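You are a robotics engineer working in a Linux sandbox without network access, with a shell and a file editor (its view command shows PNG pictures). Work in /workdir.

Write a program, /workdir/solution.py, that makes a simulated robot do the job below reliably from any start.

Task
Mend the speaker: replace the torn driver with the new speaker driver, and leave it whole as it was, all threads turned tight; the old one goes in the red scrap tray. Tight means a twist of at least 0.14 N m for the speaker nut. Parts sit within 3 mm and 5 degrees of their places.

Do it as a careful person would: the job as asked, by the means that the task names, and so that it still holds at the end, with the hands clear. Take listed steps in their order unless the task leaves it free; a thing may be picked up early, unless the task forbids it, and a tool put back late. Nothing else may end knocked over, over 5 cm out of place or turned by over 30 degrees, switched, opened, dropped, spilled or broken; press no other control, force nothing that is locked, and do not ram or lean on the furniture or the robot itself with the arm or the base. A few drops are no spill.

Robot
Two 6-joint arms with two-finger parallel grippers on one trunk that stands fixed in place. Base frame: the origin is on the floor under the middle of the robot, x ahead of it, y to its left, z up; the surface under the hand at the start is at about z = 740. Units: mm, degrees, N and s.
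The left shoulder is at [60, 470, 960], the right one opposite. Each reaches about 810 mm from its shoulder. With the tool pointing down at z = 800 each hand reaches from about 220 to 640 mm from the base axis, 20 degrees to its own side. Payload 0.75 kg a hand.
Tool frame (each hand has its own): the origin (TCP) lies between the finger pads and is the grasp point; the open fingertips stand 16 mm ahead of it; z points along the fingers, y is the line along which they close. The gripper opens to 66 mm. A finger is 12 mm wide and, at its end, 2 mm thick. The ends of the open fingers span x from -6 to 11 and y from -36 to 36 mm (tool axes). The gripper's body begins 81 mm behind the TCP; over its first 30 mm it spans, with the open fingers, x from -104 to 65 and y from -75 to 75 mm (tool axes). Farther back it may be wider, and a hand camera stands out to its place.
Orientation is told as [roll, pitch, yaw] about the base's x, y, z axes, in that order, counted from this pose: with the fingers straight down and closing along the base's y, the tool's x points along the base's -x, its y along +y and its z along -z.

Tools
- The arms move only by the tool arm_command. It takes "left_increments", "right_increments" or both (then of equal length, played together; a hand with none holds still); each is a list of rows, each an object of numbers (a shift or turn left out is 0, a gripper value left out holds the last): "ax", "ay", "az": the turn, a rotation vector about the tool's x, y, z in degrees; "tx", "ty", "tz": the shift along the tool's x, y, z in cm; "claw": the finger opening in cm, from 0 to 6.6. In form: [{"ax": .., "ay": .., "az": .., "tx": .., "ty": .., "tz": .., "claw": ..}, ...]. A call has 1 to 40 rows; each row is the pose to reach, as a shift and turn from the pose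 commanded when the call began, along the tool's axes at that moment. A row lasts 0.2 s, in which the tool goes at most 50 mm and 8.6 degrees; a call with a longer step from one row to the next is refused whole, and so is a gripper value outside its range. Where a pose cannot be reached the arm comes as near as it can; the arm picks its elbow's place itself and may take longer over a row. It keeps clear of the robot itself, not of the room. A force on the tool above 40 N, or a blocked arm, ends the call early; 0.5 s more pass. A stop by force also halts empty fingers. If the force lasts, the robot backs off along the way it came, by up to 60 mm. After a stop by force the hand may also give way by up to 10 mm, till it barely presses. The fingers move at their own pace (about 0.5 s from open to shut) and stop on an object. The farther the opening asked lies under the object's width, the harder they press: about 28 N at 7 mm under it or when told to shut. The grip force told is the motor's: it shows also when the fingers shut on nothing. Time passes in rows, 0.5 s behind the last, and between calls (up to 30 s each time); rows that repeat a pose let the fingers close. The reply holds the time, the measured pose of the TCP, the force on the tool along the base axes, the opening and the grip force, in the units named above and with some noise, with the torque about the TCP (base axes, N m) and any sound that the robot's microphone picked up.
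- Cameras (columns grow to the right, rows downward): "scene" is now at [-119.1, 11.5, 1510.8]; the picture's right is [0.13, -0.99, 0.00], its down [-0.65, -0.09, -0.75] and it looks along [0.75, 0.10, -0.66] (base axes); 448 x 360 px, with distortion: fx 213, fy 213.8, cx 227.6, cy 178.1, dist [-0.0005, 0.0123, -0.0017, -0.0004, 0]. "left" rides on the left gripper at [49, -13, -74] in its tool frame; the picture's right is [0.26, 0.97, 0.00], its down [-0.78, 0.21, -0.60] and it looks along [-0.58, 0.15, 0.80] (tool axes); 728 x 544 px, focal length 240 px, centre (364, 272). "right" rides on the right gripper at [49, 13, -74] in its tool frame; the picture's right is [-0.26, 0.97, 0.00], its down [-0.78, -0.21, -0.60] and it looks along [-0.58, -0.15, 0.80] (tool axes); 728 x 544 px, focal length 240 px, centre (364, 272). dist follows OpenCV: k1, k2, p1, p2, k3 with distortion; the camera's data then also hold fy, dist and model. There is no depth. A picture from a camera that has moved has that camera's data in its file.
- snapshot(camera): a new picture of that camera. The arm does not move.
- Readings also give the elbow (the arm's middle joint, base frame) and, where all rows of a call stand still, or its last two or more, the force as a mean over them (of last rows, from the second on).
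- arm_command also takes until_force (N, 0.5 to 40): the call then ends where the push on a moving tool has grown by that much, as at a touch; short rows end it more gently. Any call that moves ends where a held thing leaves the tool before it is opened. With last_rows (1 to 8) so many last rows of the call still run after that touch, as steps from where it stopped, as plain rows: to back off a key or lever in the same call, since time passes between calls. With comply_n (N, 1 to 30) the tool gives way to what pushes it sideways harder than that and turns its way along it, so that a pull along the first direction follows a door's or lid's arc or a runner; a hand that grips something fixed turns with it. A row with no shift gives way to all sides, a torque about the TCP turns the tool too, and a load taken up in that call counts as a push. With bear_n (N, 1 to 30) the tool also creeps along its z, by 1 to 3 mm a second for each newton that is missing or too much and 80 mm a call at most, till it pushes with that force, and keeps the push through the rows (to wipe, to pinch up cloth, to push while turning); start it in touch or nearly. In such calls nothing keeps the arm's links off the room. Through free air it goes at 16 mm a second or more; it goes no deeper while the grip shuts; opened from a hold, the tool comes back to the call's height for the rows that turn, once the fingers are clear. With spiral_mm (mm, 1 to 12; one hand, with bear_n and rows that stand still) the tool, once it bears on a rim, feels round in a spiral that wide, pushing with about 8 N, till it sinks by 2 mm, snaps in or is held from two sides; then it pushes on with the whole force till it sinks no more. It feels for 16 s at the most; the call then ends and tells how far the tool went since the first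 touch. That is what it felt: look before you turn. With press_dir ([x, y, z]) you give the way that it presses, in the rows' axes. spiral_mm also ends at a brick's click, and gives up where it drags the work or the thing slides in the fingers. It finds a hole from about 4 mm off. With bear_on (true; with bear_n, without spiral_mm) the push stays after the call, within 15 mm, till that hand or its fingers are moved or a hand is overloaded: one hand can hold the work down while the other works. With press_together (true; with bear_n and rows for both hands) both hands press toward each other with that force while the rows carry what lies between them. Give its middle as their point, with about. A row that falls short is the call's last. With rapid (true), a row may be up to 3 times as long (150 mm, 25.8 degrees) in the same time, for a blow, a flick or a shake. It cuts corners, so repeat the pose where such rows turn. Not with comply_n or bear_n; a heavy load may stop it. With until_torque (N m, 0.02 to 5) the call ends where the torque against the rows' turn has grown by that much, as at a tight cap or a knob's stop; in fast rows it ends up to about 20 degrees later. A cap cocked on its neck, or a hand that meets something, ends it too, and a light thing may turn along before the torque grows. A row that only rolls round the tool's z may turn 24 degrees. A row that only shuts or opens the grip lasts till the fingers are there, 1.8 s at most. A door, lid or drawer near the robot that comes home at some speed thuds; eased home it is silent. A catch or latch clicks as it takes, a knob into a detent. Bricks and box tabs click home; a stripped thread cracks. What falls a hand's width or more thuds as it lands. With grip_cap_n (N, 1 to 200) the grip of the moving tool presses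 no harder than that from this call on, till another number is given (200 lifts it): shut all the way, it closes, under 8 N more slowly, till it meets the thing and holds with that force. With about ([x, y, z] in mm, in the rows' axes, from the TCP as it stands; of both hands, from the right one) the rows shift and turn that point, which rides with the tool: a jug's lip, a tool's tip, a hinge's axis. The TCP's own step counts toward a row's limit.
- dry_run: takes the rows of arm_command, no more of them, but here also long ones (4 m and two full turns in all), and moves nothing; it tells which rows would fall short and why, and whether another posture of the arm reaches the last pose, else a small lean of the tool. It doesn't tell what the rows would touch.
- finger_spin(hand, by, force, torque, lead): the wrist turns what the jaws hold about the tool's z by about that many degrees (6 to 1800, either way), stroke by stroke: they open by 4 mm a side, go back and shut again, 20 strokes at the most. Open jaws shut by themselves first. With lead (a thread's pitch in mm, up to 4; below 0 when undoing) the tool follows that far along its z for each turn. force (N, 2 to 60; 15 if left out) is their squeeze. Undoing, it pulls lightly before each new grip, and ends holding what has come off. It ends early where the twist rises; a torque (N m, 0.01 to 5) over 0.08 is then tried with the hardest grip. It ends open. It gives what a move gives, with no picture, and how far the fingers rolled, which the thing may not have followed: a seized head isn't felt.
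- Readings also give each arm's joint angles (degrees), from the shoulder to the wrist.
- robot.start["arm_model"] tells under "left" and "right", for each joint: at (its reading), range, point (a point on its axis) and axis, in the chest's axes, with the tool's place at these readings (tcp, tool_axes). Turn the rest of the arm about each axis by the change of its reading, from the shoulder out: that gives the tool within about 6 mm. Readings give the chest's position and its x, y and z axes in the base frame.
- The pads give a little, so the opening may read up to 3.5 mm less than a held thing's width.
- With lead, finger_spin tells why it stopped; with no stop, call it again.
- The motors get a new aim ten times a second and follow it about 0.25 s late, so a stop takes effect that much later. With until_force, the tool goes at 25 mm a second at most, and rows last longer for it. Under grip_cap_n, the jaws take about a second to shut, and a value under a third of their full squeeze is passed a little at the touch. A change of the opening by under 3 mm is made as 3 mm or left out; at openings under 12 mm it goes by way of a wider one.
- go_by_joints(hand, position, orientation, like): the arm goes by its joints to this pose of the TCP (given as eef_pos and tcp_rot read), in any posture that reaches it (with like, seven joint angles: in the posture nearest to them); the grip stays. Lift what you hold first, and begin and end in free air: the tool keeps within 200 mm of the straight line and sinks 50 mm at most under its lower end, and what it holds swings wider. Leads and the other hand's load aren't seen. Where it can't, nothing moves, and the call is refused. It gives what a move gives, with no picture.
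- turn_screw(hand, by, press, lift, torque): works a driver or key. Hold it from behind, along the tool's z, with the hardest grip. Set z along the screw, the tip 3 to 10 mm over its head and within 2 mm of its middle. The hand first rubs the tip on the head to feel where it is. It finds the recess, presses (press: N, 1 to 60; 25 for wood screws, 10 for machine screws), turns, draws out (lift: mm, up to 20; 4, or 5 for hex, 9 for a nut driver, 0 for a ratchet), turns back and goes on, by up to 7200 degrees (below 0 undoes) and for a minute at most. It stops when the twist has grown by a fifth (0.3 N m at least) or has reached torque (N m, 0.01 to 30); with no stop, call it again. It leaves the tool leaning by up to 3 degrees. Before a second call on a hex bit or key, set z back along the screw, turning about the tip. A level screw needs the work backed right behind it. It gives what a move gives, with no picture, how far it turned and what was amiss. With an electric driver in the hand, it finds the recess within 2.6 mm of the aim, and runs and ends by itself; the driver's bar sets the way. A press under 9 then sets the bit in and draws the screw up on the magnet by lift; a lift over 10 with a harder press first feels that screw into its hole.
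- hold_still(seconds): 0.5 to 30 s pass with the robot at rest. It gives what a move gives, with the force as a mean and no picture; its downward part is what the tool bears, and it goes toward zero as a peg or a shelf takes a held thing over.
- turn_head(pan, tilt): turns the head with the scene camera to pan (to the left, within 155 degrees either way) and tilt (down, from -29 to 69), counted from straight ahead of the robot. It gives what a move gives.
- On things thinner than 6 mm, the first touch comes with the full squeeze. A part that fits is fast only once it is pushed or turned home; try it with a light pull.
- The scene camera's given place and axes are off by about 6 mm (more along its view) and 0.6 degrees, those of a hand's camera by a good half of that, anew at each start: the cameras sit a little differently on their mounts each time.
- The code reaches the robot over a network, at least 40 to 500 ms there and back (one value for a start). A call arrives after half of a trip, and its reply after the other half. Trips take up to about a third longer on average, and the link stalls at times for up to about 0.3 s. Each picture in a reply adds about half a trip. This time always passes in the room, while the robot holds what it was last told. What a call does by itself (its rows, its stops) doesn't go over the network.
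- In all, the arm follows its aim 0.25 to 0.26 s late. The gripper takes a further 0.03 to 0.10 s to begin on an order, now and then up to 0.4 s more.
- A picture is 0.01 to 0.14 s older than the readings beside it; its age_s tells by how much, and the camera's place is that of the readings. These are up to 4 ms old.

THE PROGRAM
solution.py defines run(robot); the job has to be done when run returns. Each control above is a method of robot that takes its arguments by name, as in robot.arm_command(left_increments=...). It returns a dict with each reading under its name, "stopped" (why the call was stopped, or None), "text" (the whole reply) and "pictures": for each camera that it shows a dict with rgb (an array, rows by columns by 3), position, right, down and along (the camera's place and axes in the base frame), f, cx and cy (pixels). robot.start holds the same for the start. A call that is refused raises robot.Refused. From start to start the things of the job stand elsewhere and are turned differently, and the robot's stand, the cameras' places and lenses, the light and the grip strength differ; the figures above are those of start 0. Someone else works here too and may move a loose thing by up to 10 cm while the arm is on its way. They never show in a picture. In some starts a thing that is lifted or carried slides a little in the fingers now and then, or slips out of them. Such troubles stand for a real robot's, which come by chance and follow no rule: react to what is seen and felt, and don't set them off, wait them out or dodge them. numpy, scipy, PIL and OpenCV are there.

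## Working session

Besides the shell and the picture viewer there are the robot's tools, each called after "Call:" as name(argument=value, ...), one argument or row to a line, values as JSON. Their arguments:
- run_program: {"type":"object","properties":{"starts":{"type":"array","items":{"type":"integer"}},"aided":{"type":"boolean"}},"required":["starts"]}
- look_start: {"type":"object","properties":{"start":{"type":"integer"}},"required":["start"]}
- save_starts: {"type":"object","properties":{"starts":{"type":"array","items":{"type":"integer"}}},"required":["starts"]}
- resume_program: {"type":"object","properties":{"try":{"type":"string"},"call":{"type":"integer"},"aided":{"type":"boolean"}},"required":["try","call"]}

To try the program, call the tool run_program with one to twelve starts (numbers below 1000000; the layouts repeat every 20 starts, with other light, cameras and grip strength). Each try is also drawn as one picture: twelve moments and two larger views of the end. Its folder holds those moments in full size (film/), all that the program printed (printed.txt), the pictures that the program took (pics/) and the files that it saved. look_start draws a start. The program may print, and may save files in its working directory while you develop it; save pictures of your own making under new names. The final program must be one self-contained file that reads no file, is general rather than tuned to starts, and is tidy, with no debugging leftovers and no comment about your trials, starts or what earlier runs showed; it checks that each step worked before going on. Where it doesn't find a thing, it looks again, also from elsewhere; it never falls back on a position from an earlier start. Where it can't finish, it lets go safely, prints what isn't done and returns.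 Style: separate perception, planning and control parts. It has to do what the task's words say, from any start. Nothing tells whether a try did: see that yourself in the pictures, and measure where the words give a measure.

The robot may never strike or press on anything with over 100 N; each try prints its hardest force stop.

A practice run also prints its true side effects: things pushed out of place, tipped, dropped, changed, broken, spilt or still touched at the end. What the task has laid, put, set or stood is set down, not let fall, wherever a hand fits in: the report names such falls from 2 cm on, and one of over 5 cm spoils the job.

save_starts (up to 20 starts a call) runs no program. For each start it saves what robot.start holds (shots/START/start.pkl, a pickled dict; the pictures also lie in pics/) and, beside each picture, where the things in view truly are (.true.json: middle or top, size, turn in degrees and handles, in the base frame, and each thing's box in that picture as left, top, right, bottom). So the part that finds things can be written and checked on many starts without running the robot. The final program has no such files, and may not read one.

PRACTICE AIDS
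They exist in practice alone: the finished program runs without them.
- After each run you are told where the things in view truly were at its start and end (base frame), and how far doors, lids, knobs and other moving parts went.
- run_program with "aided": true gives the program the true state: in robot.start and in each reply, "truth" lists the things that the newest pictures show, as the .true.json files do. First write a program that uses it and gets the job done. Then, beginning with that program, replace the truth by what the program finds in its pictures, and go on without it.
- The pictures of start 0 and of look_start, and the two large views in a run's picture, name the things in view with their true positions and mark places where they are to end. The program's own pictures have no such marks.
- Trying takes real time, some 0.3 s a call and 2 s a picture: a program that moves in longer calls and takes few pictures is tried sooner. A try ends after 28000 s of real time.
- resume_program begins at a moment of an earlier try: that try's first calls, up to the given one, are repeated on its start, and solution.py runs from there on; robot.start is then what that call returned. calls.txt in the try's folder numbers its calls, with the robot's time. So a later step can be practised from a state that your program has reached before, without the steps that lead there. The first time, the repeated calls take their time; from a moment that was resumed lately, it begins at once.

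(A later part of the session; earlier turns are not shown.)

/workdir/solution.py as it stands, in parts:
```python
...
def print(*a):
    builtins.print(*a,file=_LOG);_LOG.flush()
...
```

```bash
mkdir -p /workdir/src && cd /workdir && cat > src/10_geometry.py <<'EOF'
"""Mend the speaker: open it, swap the torn driver for the new one and close it again.

Units are mm, degrees, N and s; places are in the robot's base frame.
"""
import cv2
import numpy as np
from scipy.spatial import ConvexHull
from scipy.spatial.transform import Rotation

# =============================================================================
# Geometry
# =============================================================================

UP = np.array([0.0, 0.0, 1.0])
TOOL_DOWN = np.diag([-1.0, 1.0, -1.0])


class Trouble(Exception):
    """A step did not work."""


def unit(v):
    v = np.asarray(v, float)
    return v / np.maximum(np.linalg.norm(v, axis=-1, keepdims=True), 1e-12)


def turn(vector):
    """Rotation matrix of a rotation vector in degrees."""
    return cv2.Rodrigues(np.radians(np.asarray(vector, float)))[0]


def turn_vector(matrix):
    return Rotation.from_matrix(matrix).as_rotvec(degrees=True)


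def wrap(angle, period=360.0):
    return (angle + period / 2) % period - period / 2


class Pose:
    """A rigid placement: position p and axes R (as columns)."""

    def __init__(self, p=(0, 0, 0), R=None):
        self.p = np.array(p, float)
        self.R = np.eye(3) if R is None else np.array(R, float)

    @staticmethod
    def level(p, yaw=0.0):
        return Pose(p, turn(UP * yaw))

    @property
    def yaw(self):
        return float(np.degrees(np.arctan2(self.R[1, 0], self.R[0, 0])))

    @property
    def tilt(self):
        return float(np.degrees(np.arccos(min(1.0, abs(self.R[2, 2])))))

    def __matmul__(self, other):
        return Pose(self.p + self.R @ other.p, self.R @ other.R)

    def inverse(self):
        return Pose(-self.R.T @ self.p, self.R.T)

    def apply(self, points):
        return np.asarray(points, float) @ self.R.T + self.p

    def local(self, points):
        return (np.asarray(points, float) - self.p) @ self.R

    def shifted(self, by):
        return Pose(self.p + by, self.R)

    def raised(self, by):
        return self.shifted(UP * by)

    def moved(self, step):
        """Shifted by step[:3] and turned about its own origin by step[3:], in the outer axes."""
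        return Pose(self.p + step[:3], turn(step[3:]) @ self.R)

    def step_to(self, other):
        return np.r_[other.p - self.p, turn_vector(other.R @ self.R.T)]


def tool_pose(p, yaw=0.0, lean=0.0):
    """Fingers down, turned by yaw; lean swings them forward, away from the camera's side."""
    return Pose(p, turn(UP * yaw) @ turn([0, -lean, 0]) @ TOOL_DOWN)


class Solid:
    """A convex body, used to tell what it hides from a camera."""

    def __init__(self, corners, margin=0.0):
        self.planes = ConvexHull(np.asarray(corners, float)).equations - [0, 0, 0, margin]

    @staticmethod
    def box(half_x, half_y, bottom, top, margin=0.0):
        return Solid([(x, y, z) for x in (-half_x, half_x) for y in (-half_y, half_y)
                      for z in (bottom, top)], margin)

    @staticmethod
    def drum(radius, bottom, top, margin=0.0):
        angles = np.radians(np.arange(0, 360, 30))
        return Solid([(radius * np.cos(a), radius * np.sin(a), z) for a in angles
                      for z in (bottom, top)], margin)

    def hides(self, pose, eye, points):
        eye, points = pose.local(eye), pose.local(points)
        start = self.planes[:, :3] @ eye + self.planes[:, 3]
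        rate = (points - eye) @ self.planes[:, :3].T
        rate[np.abs(rate) < 1e-9] = 1e-9
        crossing = -start / rate
        enter = np.where(rate < 0, crossing, 0.0).max(axis=1)
        leave = np.where(rate > 0, crossing, 1.0).min(axis=1)
        return np.maximum(enter, 0.0) < np.minimum(leave, 1.0)


class Chain:
    """Kinematics of one arm, from the model that the robot tells."""

    JOINTS = [0, 1, 3, 4, 5, 6]

    def __init__(self, start, side):
        model = start["arm_model"][side]
        chest = Pose(start["chest position"], np.array(start["chest axes"], float).T)
        self.rest = np.array(model["at"], float)[self.JOINTS]
        self.limits = np.array(model["range"], float)[self.JOINTS]
        self.points = chest.apply(np.array(model["point"])[self.JOINTS])
        self.axes = unit(np.array(model["axis"])[self.JOINTS] @ chest.R.T)
        u, _, v = np.linalg.svd(chest.R @ np.array(model["tool_axes"]).T)
        self.tool = Pose(chest.apply(model["tcp"]), u @ v)
        self.shoulder = self.points[1]

    def forward(self, q):
        """The tool's pose and how it changes (mm, degrees) per degree of each joint."""
        R, p = np.eye(3), np.zeros(3)
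        points, axes = np.zeros((6, 3)), np.zeros((6, 3))
        for i in range(6):
            points[i], axes[i] = R @ self.points[i] + p, R @ self.axes[i]
            R = R @ turn(self.axes[i] * (q[i] - self.rest[i]))
            p = points[i] - R @ self.points[i]
        tool = Pose(p, R) @ self.tool
        return tool, np.vstack([np.radians(np.cross(axes, tool.p - points).T), axes.T])

    def pose(self, q):
        return self.forward(q)[0]

    def solve(self, pose, seed):
        """Joint angles near the seed for this pose, or None if there are none."""
        q = np.array(seed, float)
        for _ in range(40):
            tool, jacobian = self.forward(q)
            error = tool.step_to(pose)
            if np.abs(error).max() < 2e-3:
                return q
            step = np.linalg.solve(jacobian.T @ jacobian + 1e-4 * np.eye(6), jacobian.T @ error)
            q += step * min(1.0, 20.0 / np.abs(step).max())
        return None

    def posture(self, pose):
        """The elbow-up posture for this pose, or None if it is out of reach."""
        wrist = pose.p - pose.R[:, 2] * np.linalg.norm(self.tool.p - self.points[4]) - self.shoulder
        heading = np.degrees(np.arctan2(wrist[1], wrist[0])) * np.sign(self.axes[0, 2])
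        seed = np.array([heading, 20.0, 85.0, 0.0, 70.0, 0.0])
        twist = turn_vector(self.pose(seed).R.T @ pose.R)[2]
        seed[5] = twist * np.sign(self.axes[5] @ self.tool.R[:, 2])
        q = self.solve(pose, seed)
        if q is not None:
            q[[3, 5]] = wrap(q[[3, 5]])
        return q

    def slack(self, q):
        """Degrees that this posture keeps from the nearest joint limit."""
        if q is None:
            return -np.inf
        return float(min((q - self.limits[:, 0]).min(), (self.limits[:, 1] - q).min()))
EOF
cat > src/40_control.py <<'EOF'


# =============================================================================
# Control: one arm
# =============================================================================

OPEN = 66.0
JOINT_PLAY = np.array([0.25, 0.62, 0.22, 0.14, 0.10, 0.22])


class Hand:
    """Moves one arm. Poses given to it are true ones: it allows for the joints' misreading,
    for their friction and for the sag under a load."""

    def __init__(self, robot, side):
        self.robot, self.side = robot, side
        self.chain = Chain(robot.start, side)
        self.q = np.array(robot.start[side + "_joint angles"], float)[Chain.JOINTS]
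        self.offset = np.zeros(6)   # true joint angles less the read ones
        self.lag = np.zeros(6)      # commanded joint angles less the read ones
        self.sag = np.zeros(6)      # the part of the lag that a load causes
        self.absorb(robot.start)

    def absorb(self, reply):
        """Takes over the readings of a reply."""
        side = self.side
        axes = Rotation.from_euler("xyz", reply[side + "_tcp_rot"], degrees=True).as_matrix()
        rough = np.array(reply[side + "_joint angles"], float)[Chain.JOINTS]
        exact = self.chain.solve(Pose(reply[side + "_eef_pos"], axes @ TOOL_DOWN), rough)
        q = rough if exact is None or np.abs(exact - rough).max() > 1.0 else exact
        self.lag -= q - self.q
        self.q = q
        self.opening = float(reply[side + "_grip_width"])
        self.squeeze = float(reply[side + "_grasp_force"])
        self.force = np.array(reply[side + "_force"], float)
        self.torque = np.array(reply[side + "_ft_torque"], float)
        self.stopped, self.text = reply["stopped"], reply["text"]

    @property
    def pose(self):
        return self.chain.pose(self.q + self.offset)

    def rows(self, commands, opening=None):
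        """Rows for arm_command that lead through these commanded joint angles."""
        start = self.chain.pose(self.q + self.lag).inverse()
        rows = []
        for q in commands:
            step = start @ self.chain.pose(q)
            row = dict(zip(("tx", "ty", "tz", "ax", "ay", "az"),
                           map(float, np.r_[step.p / 10, turn_vector(step.R)])))
            if opening is not None:
                row["claw"] = float(np.clip(opening, 0, OPEN)) / 10
            rows.append(row)
        return rows

    def send(self, commands, opening=None, free=True, **options):
        """Plays commanded joint angles; free tells that the hand meets nothing."""
        commands = self.spaced(commands)
        for first in range(0, len(commands), 40):
            part = commands[first:first + 40]
            reply = self.robot.arm_command(**{self.side + "_increments": self.rows(part, opening)}, **options)
            self.lag = part[-1] - self.q
            self.absorb(reply)
            note(f"  {self.side[0]} t={reply['time']} n={len(part)} p={self.pose.p.round(1)} lag={self.lag.round(1)} F={self.force} T={self.torque} w={self.opening} g={self.squeeze} {options} {extra(reply)}")  # DBG
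            if self.stopped or free:
                self.lag = self.sag + np.clip(self.lag - self.sag, -JOINT_PLAY, JOINT_PLAY)
            if self.stopped:
                break
        return not self.stopped

    def spaced(self, commands):
        """Splits steps that are too long for one row."""
        result, last = [], self.q + self.lag
        for q in commands:
            step = self.chain.pose(last).step_to(self.chain.pose(q))
            count = int(max(np.linalg.norm(step[:3]) / 44, np.linalg.norm(step[3:]) / 7.8,
                            np.abs(q - last).max() / 12)) + 1
            result += [last + (q - last) * k / count for k in range(1, count + 1)]
            last = q
        return result

    def led(self, path):
        """Commands that make the joints follow a path: each leads by its friction's play."""
        commands, last, lag = [], self.q, self.lag
        for q in path:
            lag = np.where(np.abs(q - last) > 0.03, self.sag + np.sign(q - last) * JOINT_PLAY, lag)
            commands.append(q + lag)
            last = np.where(np.abs(q - last) > 0.03, q, last)
        return commands

    def line(self, goal, pace):
        """Read joint angles along the straight way to a pose, at most pace mm apart."""
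        start, q = self.pose, self.q + self.offset
        step = start.step_to(goal)
        count = int(np.ceil(1.3 * max(np.linalg.norm(step[:3]) / pace, np.linalg.norm(step[3:]) / 7.0, 0.5)))
        path = []
        for share in eased(count):
            q = self.chain.solve(start.moved(step * share), q)
            if self.chain.slack(q) < 0:
                raise Trouble(f"the {self.side} hand cannot reach {goal.p.round()}")
            path.append(q - self.offset)
        return path

    def move(self, goal, pace=30.0, opening=None, **options):
        """Goes straight to a pose; False if the robot stopped it on the way."""
        return self.send(self.led(self.line(goal, pace)), opening, **options)

    def swing(self, goal, opening=None):
        """Goes to a pose joint by joint, in the standard posture."""
        end = self.chain.posture(goal)
        if self.chain.slack(end) < 0:
            raise Trouble(f"the {self.side} hand cannot reach {goal.p.round()}")
        change = end - self.offset - self.q
        step = self.pose.step_to(goal)
        count = int(1.3 * max(np.linalg.norm(step[:3]) / 32, np.abs(change).max() / 7)) + 1
        return self.send(self.led([self.q + change * share for share in eased(count)]), opening)

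    def settle(self, goal, tolerance=0.6, tries=5):
        """Works off what is left to a pose in free air; returns the sideways error."""
        for _ in range(tries):
            error = self.pose.step_to(goal)
            if np.linalg.norm(error[:2]) < tolerance and abs(error[2]) < 2 * tolerance \
                    and np.linalg.norm(error[3:]) < tolerance:
                break
            self.send(self.led(self.line(goal, 10.0)) * 1)
        return float(np.linalg.norm(self.pose.step_to(goal)[:2]))

    def grip(self, opening, **options):
        """Moves the fingers alone."""
        self.send([self.q + self.lag] * 2, opening, free=False, **options)


def eased(count):
    """Shares of a way that start and end gently."""
    shares = np.arange(1, count + 1) / count
    return 0.5 * shares + 0.5 * shares ** 2 * (3 - 2 * shares)
EOF
cat > src/05_debug.py <<'EOF'
import pickle, time
_LOG = open('log.txt', 'w')
def note(*a):
    print(*a, file=_LOG); _LOG.flush()
def extra(rep):
    return ' | '.join(l for l in rep['text'].split('\n') if not l.startswith(('left_', 'right_', 'chest', 'head pan', 'time:')) and 'joints allow' not in l)
def things(rep):
    return [(t['name'].replace('speaker ',''), t['centre'], t['yaw'], t['tilt']) for t in rep.get('truth',[]) if 'centre' in t and not any(w in t['name'] for w in ('leaflet', 'board', 'tray'))]
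np.set_printoptions(precision=2,suppress=True,linewidth=220)
EOF
cat > dev/e1.py <<'EOF'
def run(robot):
    L=Hand(robot,'left');R=Hand(robot,'right')
    R.swing(tool_pose([330,-250,1000]))
    rs=np.random.RandomState(1)
    for c,yaw in (([400,110,900],90),([400,180,900],0)):
        L.swing(tool_pose(c,yaw))
        for k in range(10):
            g=tool_pose(c+rs.randn(3)*[3,3,3],yaw+rs.randn())
            o=[]
            for i in range(4):
                L.send(L.led(L.line(g,10)));o.append(L.pose.step_to(g).round(1))
            note('RES',*o)
        for k in range(5):
            g=tool_pose(c+rs.randn(3)*[3,3,0],yaw)
            L.move(g.raised(25));L.settle(g.raised(25));e=L.pose.step_to(g.raised(25)).round(1)
            L.move(g,pace=[3,5,10,5,3][k]);e2=L.pose.step_to(g).round(1)
            L.absorb(robot.hold_still(seconds=3))
            note('DESC',e,e2,L.pose.step_to(g).round(1))
EOF
cat src/10_geometry.py src/05_debug.py src/40_control.py dev/e1.py > solution.py
```

```text
(no output)
```

Call:
run_program(
  starts=[4],
  aided=true,
)

```text
start 4: the program ran to its end; ended at 171 s after 149 calls; force stops 0; side effects: none; picture: runs/009_start4/film.png
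truly, at the start (base frame, mm): speaker body middle [422.0, 101.0, 789.0], turned -120.0 degrees; speaker driver middle [393.0, -67.0, 763.0], turned -46.0 degrees; speaker grille middle [422.0, 101.0, 817.0], turned -120.0 degrees; red scrap tray top [398.0, -292.0, 744.0], turned -86.0 degrees; scrap tray middle [398.0, -292.0, 750.0], turned -86.0 degrees; work board middle [452.0, 130.0, 745.0], turned -91.0 degrees; speaker leaflet middle [626.0, 128.0, 883.0], turned -91.0 degrees
truly, at the end (base frame, mm): speaker body middle [422.0, 101.0, 789.0], turned -120.0 degrees; speaker driver middle [393.0, -67.0, 763.0], turned -46.0 degrees; speaker grille middle [422.0, 101.0, 817.0], turned -120.0 degrees; red scrap tray top [398.0, -292.0, 744.0], turned -86.0 degrees; work board middle [452.0, 130.0, 745.0], turned -91.0 degrees; speaker leaflet middle [626.0, 128.0, 883.0], turned -91.0 degrees; scrap tray middle [398.0, -292.0, 750.0], turned -86.0 degrees
```

```bash
cd /workdir; d=$(ls -d runs/*|tail -1); grep "RES\|DESC" $d/log.txt; head -5 $d/log.txt
```

```text
RES [ 0.4 -0.4  3.2 -0.4 -0.3 -0.1] [ 0.9 -0.8  3.4 -0.5 -0.5  0. ] [ 0.2 -0.   2.9 -0.3 -0.3  0. ] [-1.8  2.3 -3.   0.8  0.6  0. ]
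RES [-0.8 -1.5 -0.7  0.2  0.1 -0.2] [ 0.3  0.5 -2.7 -0.2  0.1 -0.1] [-0.4  1.8 -2.   0.1  0.3 -0.1] [-0.4  2.2 -0.8  0.4  0.2  0. ]
RES [-0.7 -0.5  1.8 -0.  -0.2  0.2] [ 0.2 -1.5  0.2 -0.  -0.1  0.2] [ 2.3 -0.5 -0.3 -0.3 -0.1  0.2] [ 0.2  0.2  0.9 -0.  -0.1 -0.2]
RES [-1.   0.2  1.1  0.   0.2  0.2] [ 1.1 -0.4  0.4 -0.2 -0.3 -0.2] [ 0.8 -0.8  0.2 -0.4 -0.2 -0.2] [-0.3  0.5  0.2  0.   0.1 -0.2]
RES [-1.5  1.1 -2.4  0.6  0.5  0.3] [-0.7  0.3 -0.2  0.2  0.1 -0.1] [ 0.3 -2.   0.8 -0.6 -0.2 -0.1] [-0.7  0.4  0.9  0.1  0.  -0.1]
RES [-0.6  1.9 -0.5  0.2  0.2  0.3] [ 0.7 -0.9  0.6 -0.2  0.2  0.3] [ 0.9 -1.3  0.4 -0.1 -0.1 -0.1] [ 0.8 -1.3  0.6 -0.1 -0.1 -0.2]
RES [-0.1 -0.6 -0.5  0.   0.  -0. ] [-0.3 -0.7  0.  -0.   0.  -0. ] [-0.6 -0.4  0.3 -0.   0.  -0. ] [-0.1  0.3 -1.8 -0.1 -0.1 -0. ]
RES [-2.1  2.4 -0.1  0.4  0.4  0.1] [ 0.1  0.3 -0.3 -0.  -0.   0.1] [ 0.4 -0.   0.9 -0.   0.   0.1] [ 1.2 -0.7  0.9 -0.2 -0.2  0.1]
RES [-0.2 -1.7 -0.8  0.1  0.1 -0. ] [-0.1 -0.   0.2  0.1  0.1 -0. ] [-0.3  0.4 -0.1 -0.4 -0.3 -0. ] [-1.5  2.2  1.9  0.2  0.2 -0. ]
RES [ 0.9  1.4 -0.5  0.3 -0.1 -0.3] [ 1.1 -1.1  1.9 -0.1 -0.1 -0.2] [ 1.6 -1.6  1.2 -0.3 -0.3 -0.2] [-0.6 -0.7 -0.3 -0.3 -0.   0.1]
DESC [-0.4 -0.2 -0.8 -0.1  0.  -0. ] [-1.3  3.1 -3.4  0.5  0.5  0.2] [-1.   3.1 -2.7  0.4  0.5  0.3]
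DESC [ 0.1 -0.4 -0.9 -0.2  0.   0.1] [-1.7  1.  -2.3  0.2  0.4 -0.1] [-0.9  0.9 -0.9  0.3  0.1 -0.2]
DESC [ 0.8  0.4  0.6  0.1 -0.2  0. ] [ 0.2 -0.8 -1.1  0.1 -0.2 -0.2] [ 0.3 -1.2 -0.   0.1 -0.2 -0.2]
DESC [-0.5 -0.1 -0.6  0.   0.3  0.1] [-0.3  0.2  0.7 -0.2 -0.1 -0. ] [-0.2 -0.1  1.8 -0.3 -0.2 -0. ]
DESC [ 0.3 -0.7 -0.3 -0.2 -0.  -0.1] [ 0.9  1.  -1.7  0.4 -0.2 -0.2] [ 0.8  0.3 -0.7  0.3 -0.3 -0.2]
RES [-0.3 -1.   0.3 -0.1 -0.   0.1] [ 0.6 -1.  -0.4  0.  -0.2  0.1] [-1.6  0.6 -0.5  0.6  0.4 -0. ] [ 1.4 -0.9  0.7 -0.3 -0.3 -0. ]
RES [ 2.9  0.1  1.1 -0.4 -0.4  0.3] [ 1.3  1.5  0.9 -0.  -0.  -0.1] [ 0.3  0.6 -0.9  0.1  0.1 -0.2] [-0.2  0.3 -1.1  0.3  0.1 -0.2]
RES [-1.5  1.4 -0.8  0.2  0.   0.3] [-0.2 -0.2  0.1  0.2  0.1  0. ] [ 0.4 -2.3  1.5 -0.6 -0.3 -0.3] [-1.4 -0.4  0.3 -0.1  0.4 -0.3]
RES [-0.1 -0.3 -0.8  0.3 -0.3 -0.2] [-0.5 -0.2  1.   0.1  0.2 -0.2] [ 0.7  0.1  1.2 -0.2  0.1  0.1] [ 2.9  0.3  1.  -0.2 -0.5  0.1]
RES [-0.6 -1.1  0.6  0.1 -0.1  0.4] [ 0.5  0.1  0.1  0.1 -0.1 -0.1] [-0.5 -0.  -1.3 -0.2  0.3 -0.1] [ 0.4  0.9 -0.5  0.2 -0.2 -0.2]
RES [-1.   1.2 -1.1  0.2  0.3 -0.2] [ 0.2  1.5 -0.3  0.3  0.  -0.2] [ 0.6  0.1  0.4 -0.1 -0.  -0.1] [ 2.  -1.3  1.1 -0.5 -0.5 -0.1]
RES [ 0.4  0.3  1.  -0.1 -0.1 -0. ] [-0.8  0.2  0.5  0.3 -0.2  0.1] [-1.3 -1.3 -0.   0.2  0.2  0.1] [ 0.9 -1.7 -0.2 -0.2 -0.1  0.1]
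RES [ 0.7  0.8 -0.1 -0.1  0.  -0.3] [ 0.6  1.  -0.3  0.   0.1  0.2] [ 0.6  0.5 -0.5 -0.1  0.   0.3] [ 0.  -0.8  0.7 -0.1 -0.1 -0.1]
RES [ 1.4 -1.5  3.  -0.4 -0.7  0.1] [-1.2  0.2 -1.2  0.2  0.2  0.1] [-0.5 -0.  -1.6  0.1  0.  -0.4] [ 0.2  1.2 -0.2  0.2  0.3 -0.1]
RES [ 1.8  0.4 -0.9  0.  -0.2 -0.1] [ 0.9 -0.2  1.7 -0.3 -0.1  0.4] [-0.2  0.8  0.9  0.2  0.   0.1] [-0.7  0.4 -0.5  0.3  0.1  0. ]
DESC [-0.2 -0.   0.4 -0.1  0.   0.2] [ 0.4 -0.1 -0.3  0.  -0.4 -0.2] [ 0.3 -0.5  0.2 -0.1 -0.5 -0.2]
DESC [-0.1 -0.2 -0.3  0.   0.  -0.1] [-1.7 -0.6 -1.9  0.3  0.7 -0.1] [-1.4 -1.  -1.2  0.2  0.6 -0.1]
DESC [ 0.4  0.1  0.3 -0.1  0.1 -0. ] [-0.2  0.  -0.3 -0.  -0.3 -0. ] [-0.  -0.2  0.5 -0.1 -0.3  0. ]
DESC [ 0.   0.2  0.8 -0.1 -0.3 -0.1] [-2.2  0.9 -2.   0.1  0.1 -0.1] [-1.5  0.8 -1.2 -0.   0.1  0. ]
DESC [-0.2 -0.3 -1.2  0.2 -0.   0.1] [-1.3  0.8  0.7 -0.2 -0.1  0.1] [-1.1  0.8  1.1 -0.2 -0.2  0.1]
  r t=1.8 n=6 p=[ 329.5 -248.8 1001.3] lag=[-0.4 -0.5  0.4 -0.2 -0.2 -0.3] F=[4.3 3.7 1.3] T=[-0.01  0.06 -0.05] w=66.0 g=0.1 {} 
  l t=5.8 n=17 p=[400.1 109.3 897.8] lag=[-0.2  0.2  0.  -0.1 -0.2  0.3] F=[-3.   3.1  0.5] T=[ 0.02  0.05 -0.05] w=66.0 g=0.1 {} 
  l t=6.6 n=1 p=[404.5 108.6 895.2] lag=[-0.3  0.2 -0.1 -0.1 -0.1 -0.3] F=[-4.9  4.2  0.9] T=[-0.05 -0.03  0.03] w=66.0 g=0.0 {} 
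  l t=7.4 n=1 p=[404. 109. 895.] lag=[-0.3 -1.1  0.3  0.1 -0.5 -0.2] F=[-0.4  1.  -2. ] T=[-0.09 -0.06  0.04] w=66.0 g=0.1 {} 
  l t=8.2 n=1 p=[404.7 108.2 895.5] lag=[-0.3 -1.1  0.4  0.1 -0.3 -0.2] F=[ 0.2 -1.5 -2.9] T=[ 0.04 -0.01  0.02] w=66.0 g=0.0 {} 
```

```bash
cd /workdir; ls; ls src dev runs; cat src/10_geometry.py; cat src/05_debug.py
```

```text
dev
pics
runs
shots
solution.py
src
start0
dev:
base.py
cal.py
cal13.pkl
cal19.pkl
cal4.pkl
calb13.pkl
calb19.pkl
calb4.pkl
col.py
e1.py
ef.py
fing.pkl
fing.py
lib.py
mont.py

runs:
002_start1
003_start0
004_start0
005_start0
005_start1
005_start2
006_start1
006_start3
006_start4
006_start6
006_start9
007_start4
008_start13
008_start19
008_start4
009_start4

src:
05_debug.py
10_geometry.py
40_control.py
"""Mend the speaker: open it, swap the torn driver for the new one and close it again.

Units are mm, degrees, N and s; places are in the robot's base frame.
"""
import cv2
import numpy as np
from scipy.spatial import ConvexHull
from scipy.spatial.transform import Rotation

# =============================================================================
# Geometry
# =============================================================================

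UP = np.array([0.0, 0.0, 1.0])
TOOL_DOWN = np.diag([-1.0, 1.0, -1.0])


class Trouble(Exception):
    """A step did not work."""


def unit(v):
    v = np.asarray(v, float)
    return v / np.maximum(np.linalg.norm(v, axis=-1, keepdims=True), 1e-12)


def turn(vector):
    """Rotation matrix of a rotation vector in degrees."""
    return cv2.Rodrigues(np.radians(np.asarray(vector, float)))[0]


def turn_vector(matrix):
    return Rotation.from_matrix(matrix).as_rotvec(degrees=True)


def wrap(angle, period=360.0):
    return (angle + period / 2) % period - period / 2


class Pose:
    """A rigid placement: position p and axes R (as columns)."""

    def __init__(self, p=(0, 0, 0), R=None):
        self.p = np.array(p, float)
        self.R = np.eye(3) if R is None else np.array(R, float)

    @staticmethod
    def level(p, yaw=0.0):
        return Pose(p, turn(UP * yaw))

    @property
    def yaw(self):
        return float(np.degrees(np.arctan2(self.R[1, 0], self.R[0, 0])))

    @property
    def tilt(self):
        return float(np.degrees(np.arccos(min(1.0, abs(self.R[2, 2])))))

    def __matmul__(self, other):
        return Pose(self.p + self.R @ other.p, self.R @ other.R)

    def inverse(self):
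        return Pose(-self.R.T @ self.p, self.R.T)

    def apply(self, points):
        return np.asarray(points, float) @ self.R.T + self.p

    def local(self, points):
        return (np.asarray(points, float) - self.p) @ self.R

    def shifted(self, by):
        return Pose(self.p + by, self.R)

    def raised(self, by):
        return self.shifted(UP * by)

    def moved(self, step):
        """Shifted by step[:3] and turned about its own origin by step[3:], in the outer axes."""
        return Pose(self.p + step[:3], turn(step[3:]) @ self.R)

    def step_to(self, other):
        return np.r_[other.p - self.p, turn_vector(other.R @ self.R.T)]


def tool_pose(p, yaw=0.0, lean=0.0):
    """Fingers down, turned by yaw; lean swings them forward, away from the camera's side."""
    return Pose(p, turn(UP * yaw) @ turn([0, -lean, 0]) @ TOOL_DOWN)


class Solid:
    """A convex body, used to tell what it hides from a camera."""

    def __init__(self, corners, margin=0.0):
        self.planes = ConvexHull(np.asarray(corners, float)).equations - [0, 0, 0, margin]

    @staticmethod
    def box(half_x, half_y, bottom, top, margin=0.0):
        return Solid([(x, y, z) for x in (-half_x, half_x) for y in (-half_y, half_y)
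                      for z in (bottom, top)], margin)

    @staticmethod
    def drum(radius, bottom, top, margin=0.0):
        angles = np.radians(np.arange(0, 360, 30))
        return Solid([(radius * np.cos(a), radius * np.sin(a), z) for a in angles
                      for z in (bottom, top)], margin)

    def hides(self, pose, eye, points):
        eye, points = pose.local(eye), pose.local(points)
        start = self.planes[:, :3] @ eye + self.planes[:, 3]
        rate = (points - eye) @ self.planes[:, :3].T
        rate[np.abs(rate) < 1e-9] = 1e-9
        crossing = -start / rate
        enter = np.where(rate < 0, crossing, 0.0).max(axis=1)
        leave = np.where(rate > 0, crossing, 1.0).min(axis=1)
        return np.maximum(enter, 0.0) < np.minimum(leave, 1.0)


class Chain:
    """Kinematics of one arm, from the model that the robot tells."""

    JOINTS = [0, 1, 3, 4, 5, 6]

    def __init__(self, start, side):
        model = start["arm_model"][side]
        chest = Pose(start["chest position"], np.array(start["chest axes"], float).T)
        self.rest = np.array(model["at"], float)[self.JOINTS]
        self.limits = np.array(model["range"], float)[self.JOINTS]
        self.points = chest.apply(np.array(model["point"])[self.JOINTS])
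        self.axes = unit(np.array(model["axis"])[self.JOINTS] @ chest.R.T)
        u, _, v = np.linalg.svd(chest.R @ np.array(model["tool_axes"]).T)
        self.tool = Pose(chest.apply(model["tcp"]), u @ v)
        self.shoulder = self.points[1]

    def forward(self, q):
        """The tool's pose and how it changes (mm, degrees) per degree of each joint."""
        R, p = np.eye(3), np.zeros(3)
        points, axes = np.zeros((6, 3)), np.zeros((6, 3))
        for i in range(6):
            points[i], axes[i] = R @ self.points[i] + p, R @ self.axes[i]
            R = R @ turn(self.axes[i] * (q[i] - self.rest[i]))
            p = points[i] - R @ self.points[i]
        tool = Pose(p, R) @ self.tool
        return tool, np.vstack([np.radians(np.cross(axes, tool.p - points).T), axes.T])

    def pose(self, q):
        return self.forward(q)[0]

    def solve(self, pose, seed):
        """Joint angles near the seed for this pose, or None if there are none."""
        q = np.array(seed, float)
        for _ in range(40):
            tool, jacobian = self.forward(q)
            error = tool.step_to(pose)
            if np.abs(error).max() < 2e-3:
                return q
            step = np.linalg.solve(jacobian.T @ jacobian + 1e-4 * np.eye(6), jacobian.T @ error)
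            q += step * min(1.0, 20.0 / np.abs(step).max())
        return None

    def posture(self, pose):
        """The elbow-up posture for this pose, or None if it is out of reach."""
        wrist = pose.p - pose.R[:, 2] * np.linalg.norm(self.tool.p - self.points[4]) - self.shoulder
        heading = np.degrees(np.arctan2(wrist[1], wrist[0])) * np.sign(self.axes[0, 2])
        seed = np.array([heading, 20.0, 85.0, 0.0, 70.0, 0.0])
        twist = turn_vector(self.pose(seed).R.T @ pose.R)[2]
        seed[5] = twist * np.sign(self.axes[5] @ self.tool.R[:, 2])
        q = self.solve(pose, seed)
        if q is not None:
            q[[3, 5]] = wrap(q[[3, 5]])
        return q

    def slack(self, q):
        """Degrees that this posture keeps from the nearest joint limit."""
        if q is None:
            return -np.inf
        return float(min((q - self.limits[:, 0]).min(), (self.limits[:, 1] - q).min()))
import pickle, time
_LOG = open('log.txt', 'w')
def note(*a):
    print(*a, file=_LOG); _LOG.flush()
def extra(rep):
    return ' | '.join(l for l in rep['text'].split('\n') if not l.startswith(('left_', 'right_', 'chest', 'head pan', 'time:')) and 'joints allow' not in l)
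def things(rep):
    return [(t['name'].replace('speaker ',''), t['centre'], t['yaw'], t['tilt']) for t in rep.get('truth',[]) if 'centre' in t and not any(w in t['name'] for w in ('leaflet', 'board', 'tray'))]
np.set_printoptions(precision=2,suppress=True,linewidth=220)
```

```bash
cd /workdir; cat src/40_control.py; cat dev/e1.py; cat dev/lib.py dev/mont.py
```

```text
# =============================================================================
# Control: one arm
# =============================================================================

OPEN = 66.0
JOINT_PLAY = np.array([0.25, 0.62, 0.22, 0.14, 0.10, 0.22])


class Hand:
    """Moves one arm. Poses given to it are true ones: it allows for the joints' misreading,
    for their friction and for the sag under a load."""

    def __init__(self, robot, side):
        self.robot, self.side = robot, side
        self.chain = Chain(robot.start, side)
        self.q = np.array(robot.start[side + "_joint angles"], float)[Chain.JOINTS]
        self.offset = np.zeros(6)   # true joint angles less the read ones
        self.lag = np.zeros(6)      # commanded joint angles less the read ones
        self.sag = np.zeros(6)      # the part of the lag that a load causes
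        self.absorb(robot.start)

    def absorb(self, reply):
        """Takes over the readings of a reply."""
        side = self.side
        axes = Rotation.from_euler("xyz", reply[side + "_tcp_rot"], degrees=True).as_matrix()
        rough = np.array(reply[side + "_joint angles"], float)[Chain.JOINTS]
        exact = self.chain.solve(Pose(reply[side + "_eef_pos"], axes @ TOOL_DOWN), rough)
        q = rough if exact is None or np.abs(exact - rough).max() > 1.0 else exact
        self.lag -= q - self.q
        self.q = q
        self.opening = float(reply[side + "_grip_width"])
        self.squeeze = float(reply[side + "_grasp_force"])
        self.force = np.array(reply[side + "_force"], float)
        self.torque = np.array(reply[side + "_ft_torque"], float)
        self.stopped, self.text = reply["stopped"], reply["text"]

    @property
    def pose(self):
        return self.chain.pose(self.q + self.offset)

    def rows(self, commands, opening=None):
        """Rows for arm_command that lead through these commanded joint angles."""
        start = self.chain.pose(self.q + self.lag).inverse()
        rows = []
        for q in commands:
            step = start @ self.chain.pose(q)
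            row = dict(zip(("tx", "ty", "tz", "ax", "ay", "az"),
                           map(float, np.r_[step.p / 10, turn_vector(step.R)])))
            if opening is not None:
                row["claw"] = float(np.clip(opening, 0, OPEN)) / 10
            rows.append(row)
        return rows

    def send(self, commands, opening=None, free=True, **options):
        """Plays commanded joint angles; free tells that the hand meets nothing."""
        commands = self.spaced(commands)
        for first in range(0, len(commands), 40):
            part = commands[first:first + 40]
            reply = self.robot.arm_command(**{self.side + "_increments": self.rows(part, opening)}, **options)
            self.lag = part[-1] - self.q
            self.absorb(reply)
            note(f"  {self.side[0]} t={reply['time']} n={len(part)} p={self.pose.p.round(1)} lag={self.lag.round(1)} F={self.force} T={self.torque} w={self.opening} g={self.squeeze} {options} {extra(reply)}")  # DBG
            if self.stopped or free:
                self.lag = self.sag + np.clip(self.lag - self.sag, -JOINT_PLAY, JOINT_PLAY)
            if self.stopped:
                break
        return not self.stopped

    def spaced(self, commands):
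        """Splits steps that are too long for one row."""
        result, last = [], self.q + self.lag
        for q in commands:
            step = self.chain.pose(last).step_to(self.chain.pose(q))
            count = int(max(np.linalg.norm(step[:3]) / 44, np.linalg.norm(step[3:]) / 7.8,
                            np.abs(q - last).max() / 12)) + 1
            result += [last + (q - last) * k / count for k in range(1, count + 1)]
            last = q
        return result

    def led(self, path):
        """Commands that make the joints follow a path: each leads by its friction's play."""
        commands, last, lag = [], self.q, self.lag
        for q in path:
            lag = np.where(np.abs(q - last) > 0.03, self.sag + np.sign(q - last) * JOINT_PLAY, lag)
            commands.append(q + lag)
            last = np.where(np.abs(q - last) > 0.03, q, last)
        return commands

    def line(self, goal, pace):
        """Read joint angles along the straight way to a pose, at most pace mm apart."""
        start, q = self.pose, self.q + self.offset
        step = start.step_to(goal)
        count = int(np.ceil(1.3 * max(np.linalg.norm(step[:3]) / pace, np.linalg.norm(step[3:]) / 7.0, 0.5)))
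        path = []
        for share in eased(count):
            q = self.chain.solve(start.moved(step * share), q)
            if self.chain.slack(q) < 0:
                raise Trouble(f"the {self.side} hand cannot reach {goal.p.round()}")
            path.append(q - self.offset)
        return path

    def move(self, goal, pace=30.0, opening=None, **options):
        """Goes straight to a pose; False if the robot stopped it on the way."""
        return self.send(self.led(self.line(goal, pace)), opening, **options)

    def swing(self, goal, opening=None):
        """Goes to a pose joint by joint, in the standard posture."""
        end = self.chain.posture(goal)
        if self.chain.slack(end) < 0:
            raise Trouble(f"the {self.side} hand cannot reach {goal.p.round()}")
        change = end - self.offset - self.q
        step = self.pose.step_to(goal)
        count = int(1.3 * max(np.linalg.norm(step[:3]) / 32, np.abs(change).max() / 7)) + 1
        return self.send(self.led([self.q + change * share for share in eased(count)]), opening)

    def settle(self, goal, tolerance=0.6, tries=5):
        """Works off what is left to a pose in free air; returns the sideways error."""
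        for _ in range(tries):
            error = self.pose.step_to(goal)
            if np.linalg.norm(error[:2]) < tolerance and abs(error[2]) < 2 * tolerance \
                    and np.linalg.norm(error[3:]) < tolerance:
                break
            self.send(self.led(self.line(goal, 10.0)) * 1)
        return float(np.linalg.norm(self.pose.step_to(goal)[:2]))

    def grip(self, opening, **options):
        """Moves the fingers alone."""
        self.send([self.q + self.lag] * 2, opening, free=False, **options)


def eased(count):
    """Shares of a way that start and end gently."""
    shares = np.arange(1, count + 1) / count
    return 0.5 * shares + 0.5 * shares ** 2 * (3 - 2 * shares)
def run(robot):
    L=Hand(robot,'left');R=Hand(robot,'right')
    R.swing(tool_pose([330,-250,1000]))
    rs=np.random.RandomState(1)
    for c,yaw in (([400,110,900],90),([400,180,900],0)):
        L.swing(tool_pose(c,yaw))
        for k in range(10):
            g=tool_pose(c+rs.randn(3)*[3,3,3],yaw+rs.randn())
            o=[]
            for i in range(4):
                L.send(L.led(L.line(g,10)));o.append(L.pose.step_to(g).round(1))
            note('RES',*o)
        for k in range(5):
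            g=tool_pose(c+rs.randn(3)*[3,3,0],yaw)
            L.move(g.raised(25));L.settle(g.raised(25));e=L.pose.step_to(g.raised(25)).round(1)
            L.move(g,pace=[3,5,10,5,3][k]);e2=L.pose.step_to(g).round(1)
            L.absorb(robot.hold_still(seconds=3))
            note('DESC',e,e2,L.pose.step_to(g).round(1))
import numpy as np, cv2, pickle, json, glob, sys
from scipy.spatial.transform import Rotation as Rot
np.set_printoptions(precision=2,suppress=True,linewidth=200)
src=open('/workdir/dev/base.py').read().split('import builtins')[0]
exec(src)
def start(i): return pickle.load(open(f'/workdir/shots/{i}/start.pkl','rb'))
def truths(i):
    d={}
    for c in ['scene','left','right']:
        for t in json.load(open(f'/workdir/shots/{i}/pics/000_{c}.true.json'))['things']: d[t['name']]=t
    return d
def loadpic(f):
    p=json.load(open(f[:-4]+'.json'));p['rgb']=cv2.imread(f)[:,:,::-1].copy()
    for k in('position','right','down','along'):p[k]=np.array(p[k])
    return p
import cv2,numpy as np,glob,sys
# usage: mont.py out cols scale files...
out,cols,sc=sys.argv[1],int(sys.argv[2]),float(sys.argv[3])
ims=[]
for f in sys.argv[4:]:
    im=cv2.imread(f)
    if 'scene' not in f and 'film' not in f and im.shape[1]==728: im=cv2.rotate(im,cv2.ROTATE_180)
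    im=cv2.resize(im,(728,544)) if im.shape[:2]!=(544,728) else im
    im=cv2.resize(im,None,fx=sc,fy=sc,interpolation=cv2.INTER_AREA if sc<1 else cv2.INTER_CUBIC)
    cv2.putText(im,f.split('/')[-1],(5,15),0,0.5,(0,255,255),1)
    ims.append(im)
while len(ims)%cols: ims.append(ims[0]*0)
cv2.imwrite(out,np.vstack([np.hstack(ims[i:i+cols]) for i in range(0,len(ims),cols)]))
```

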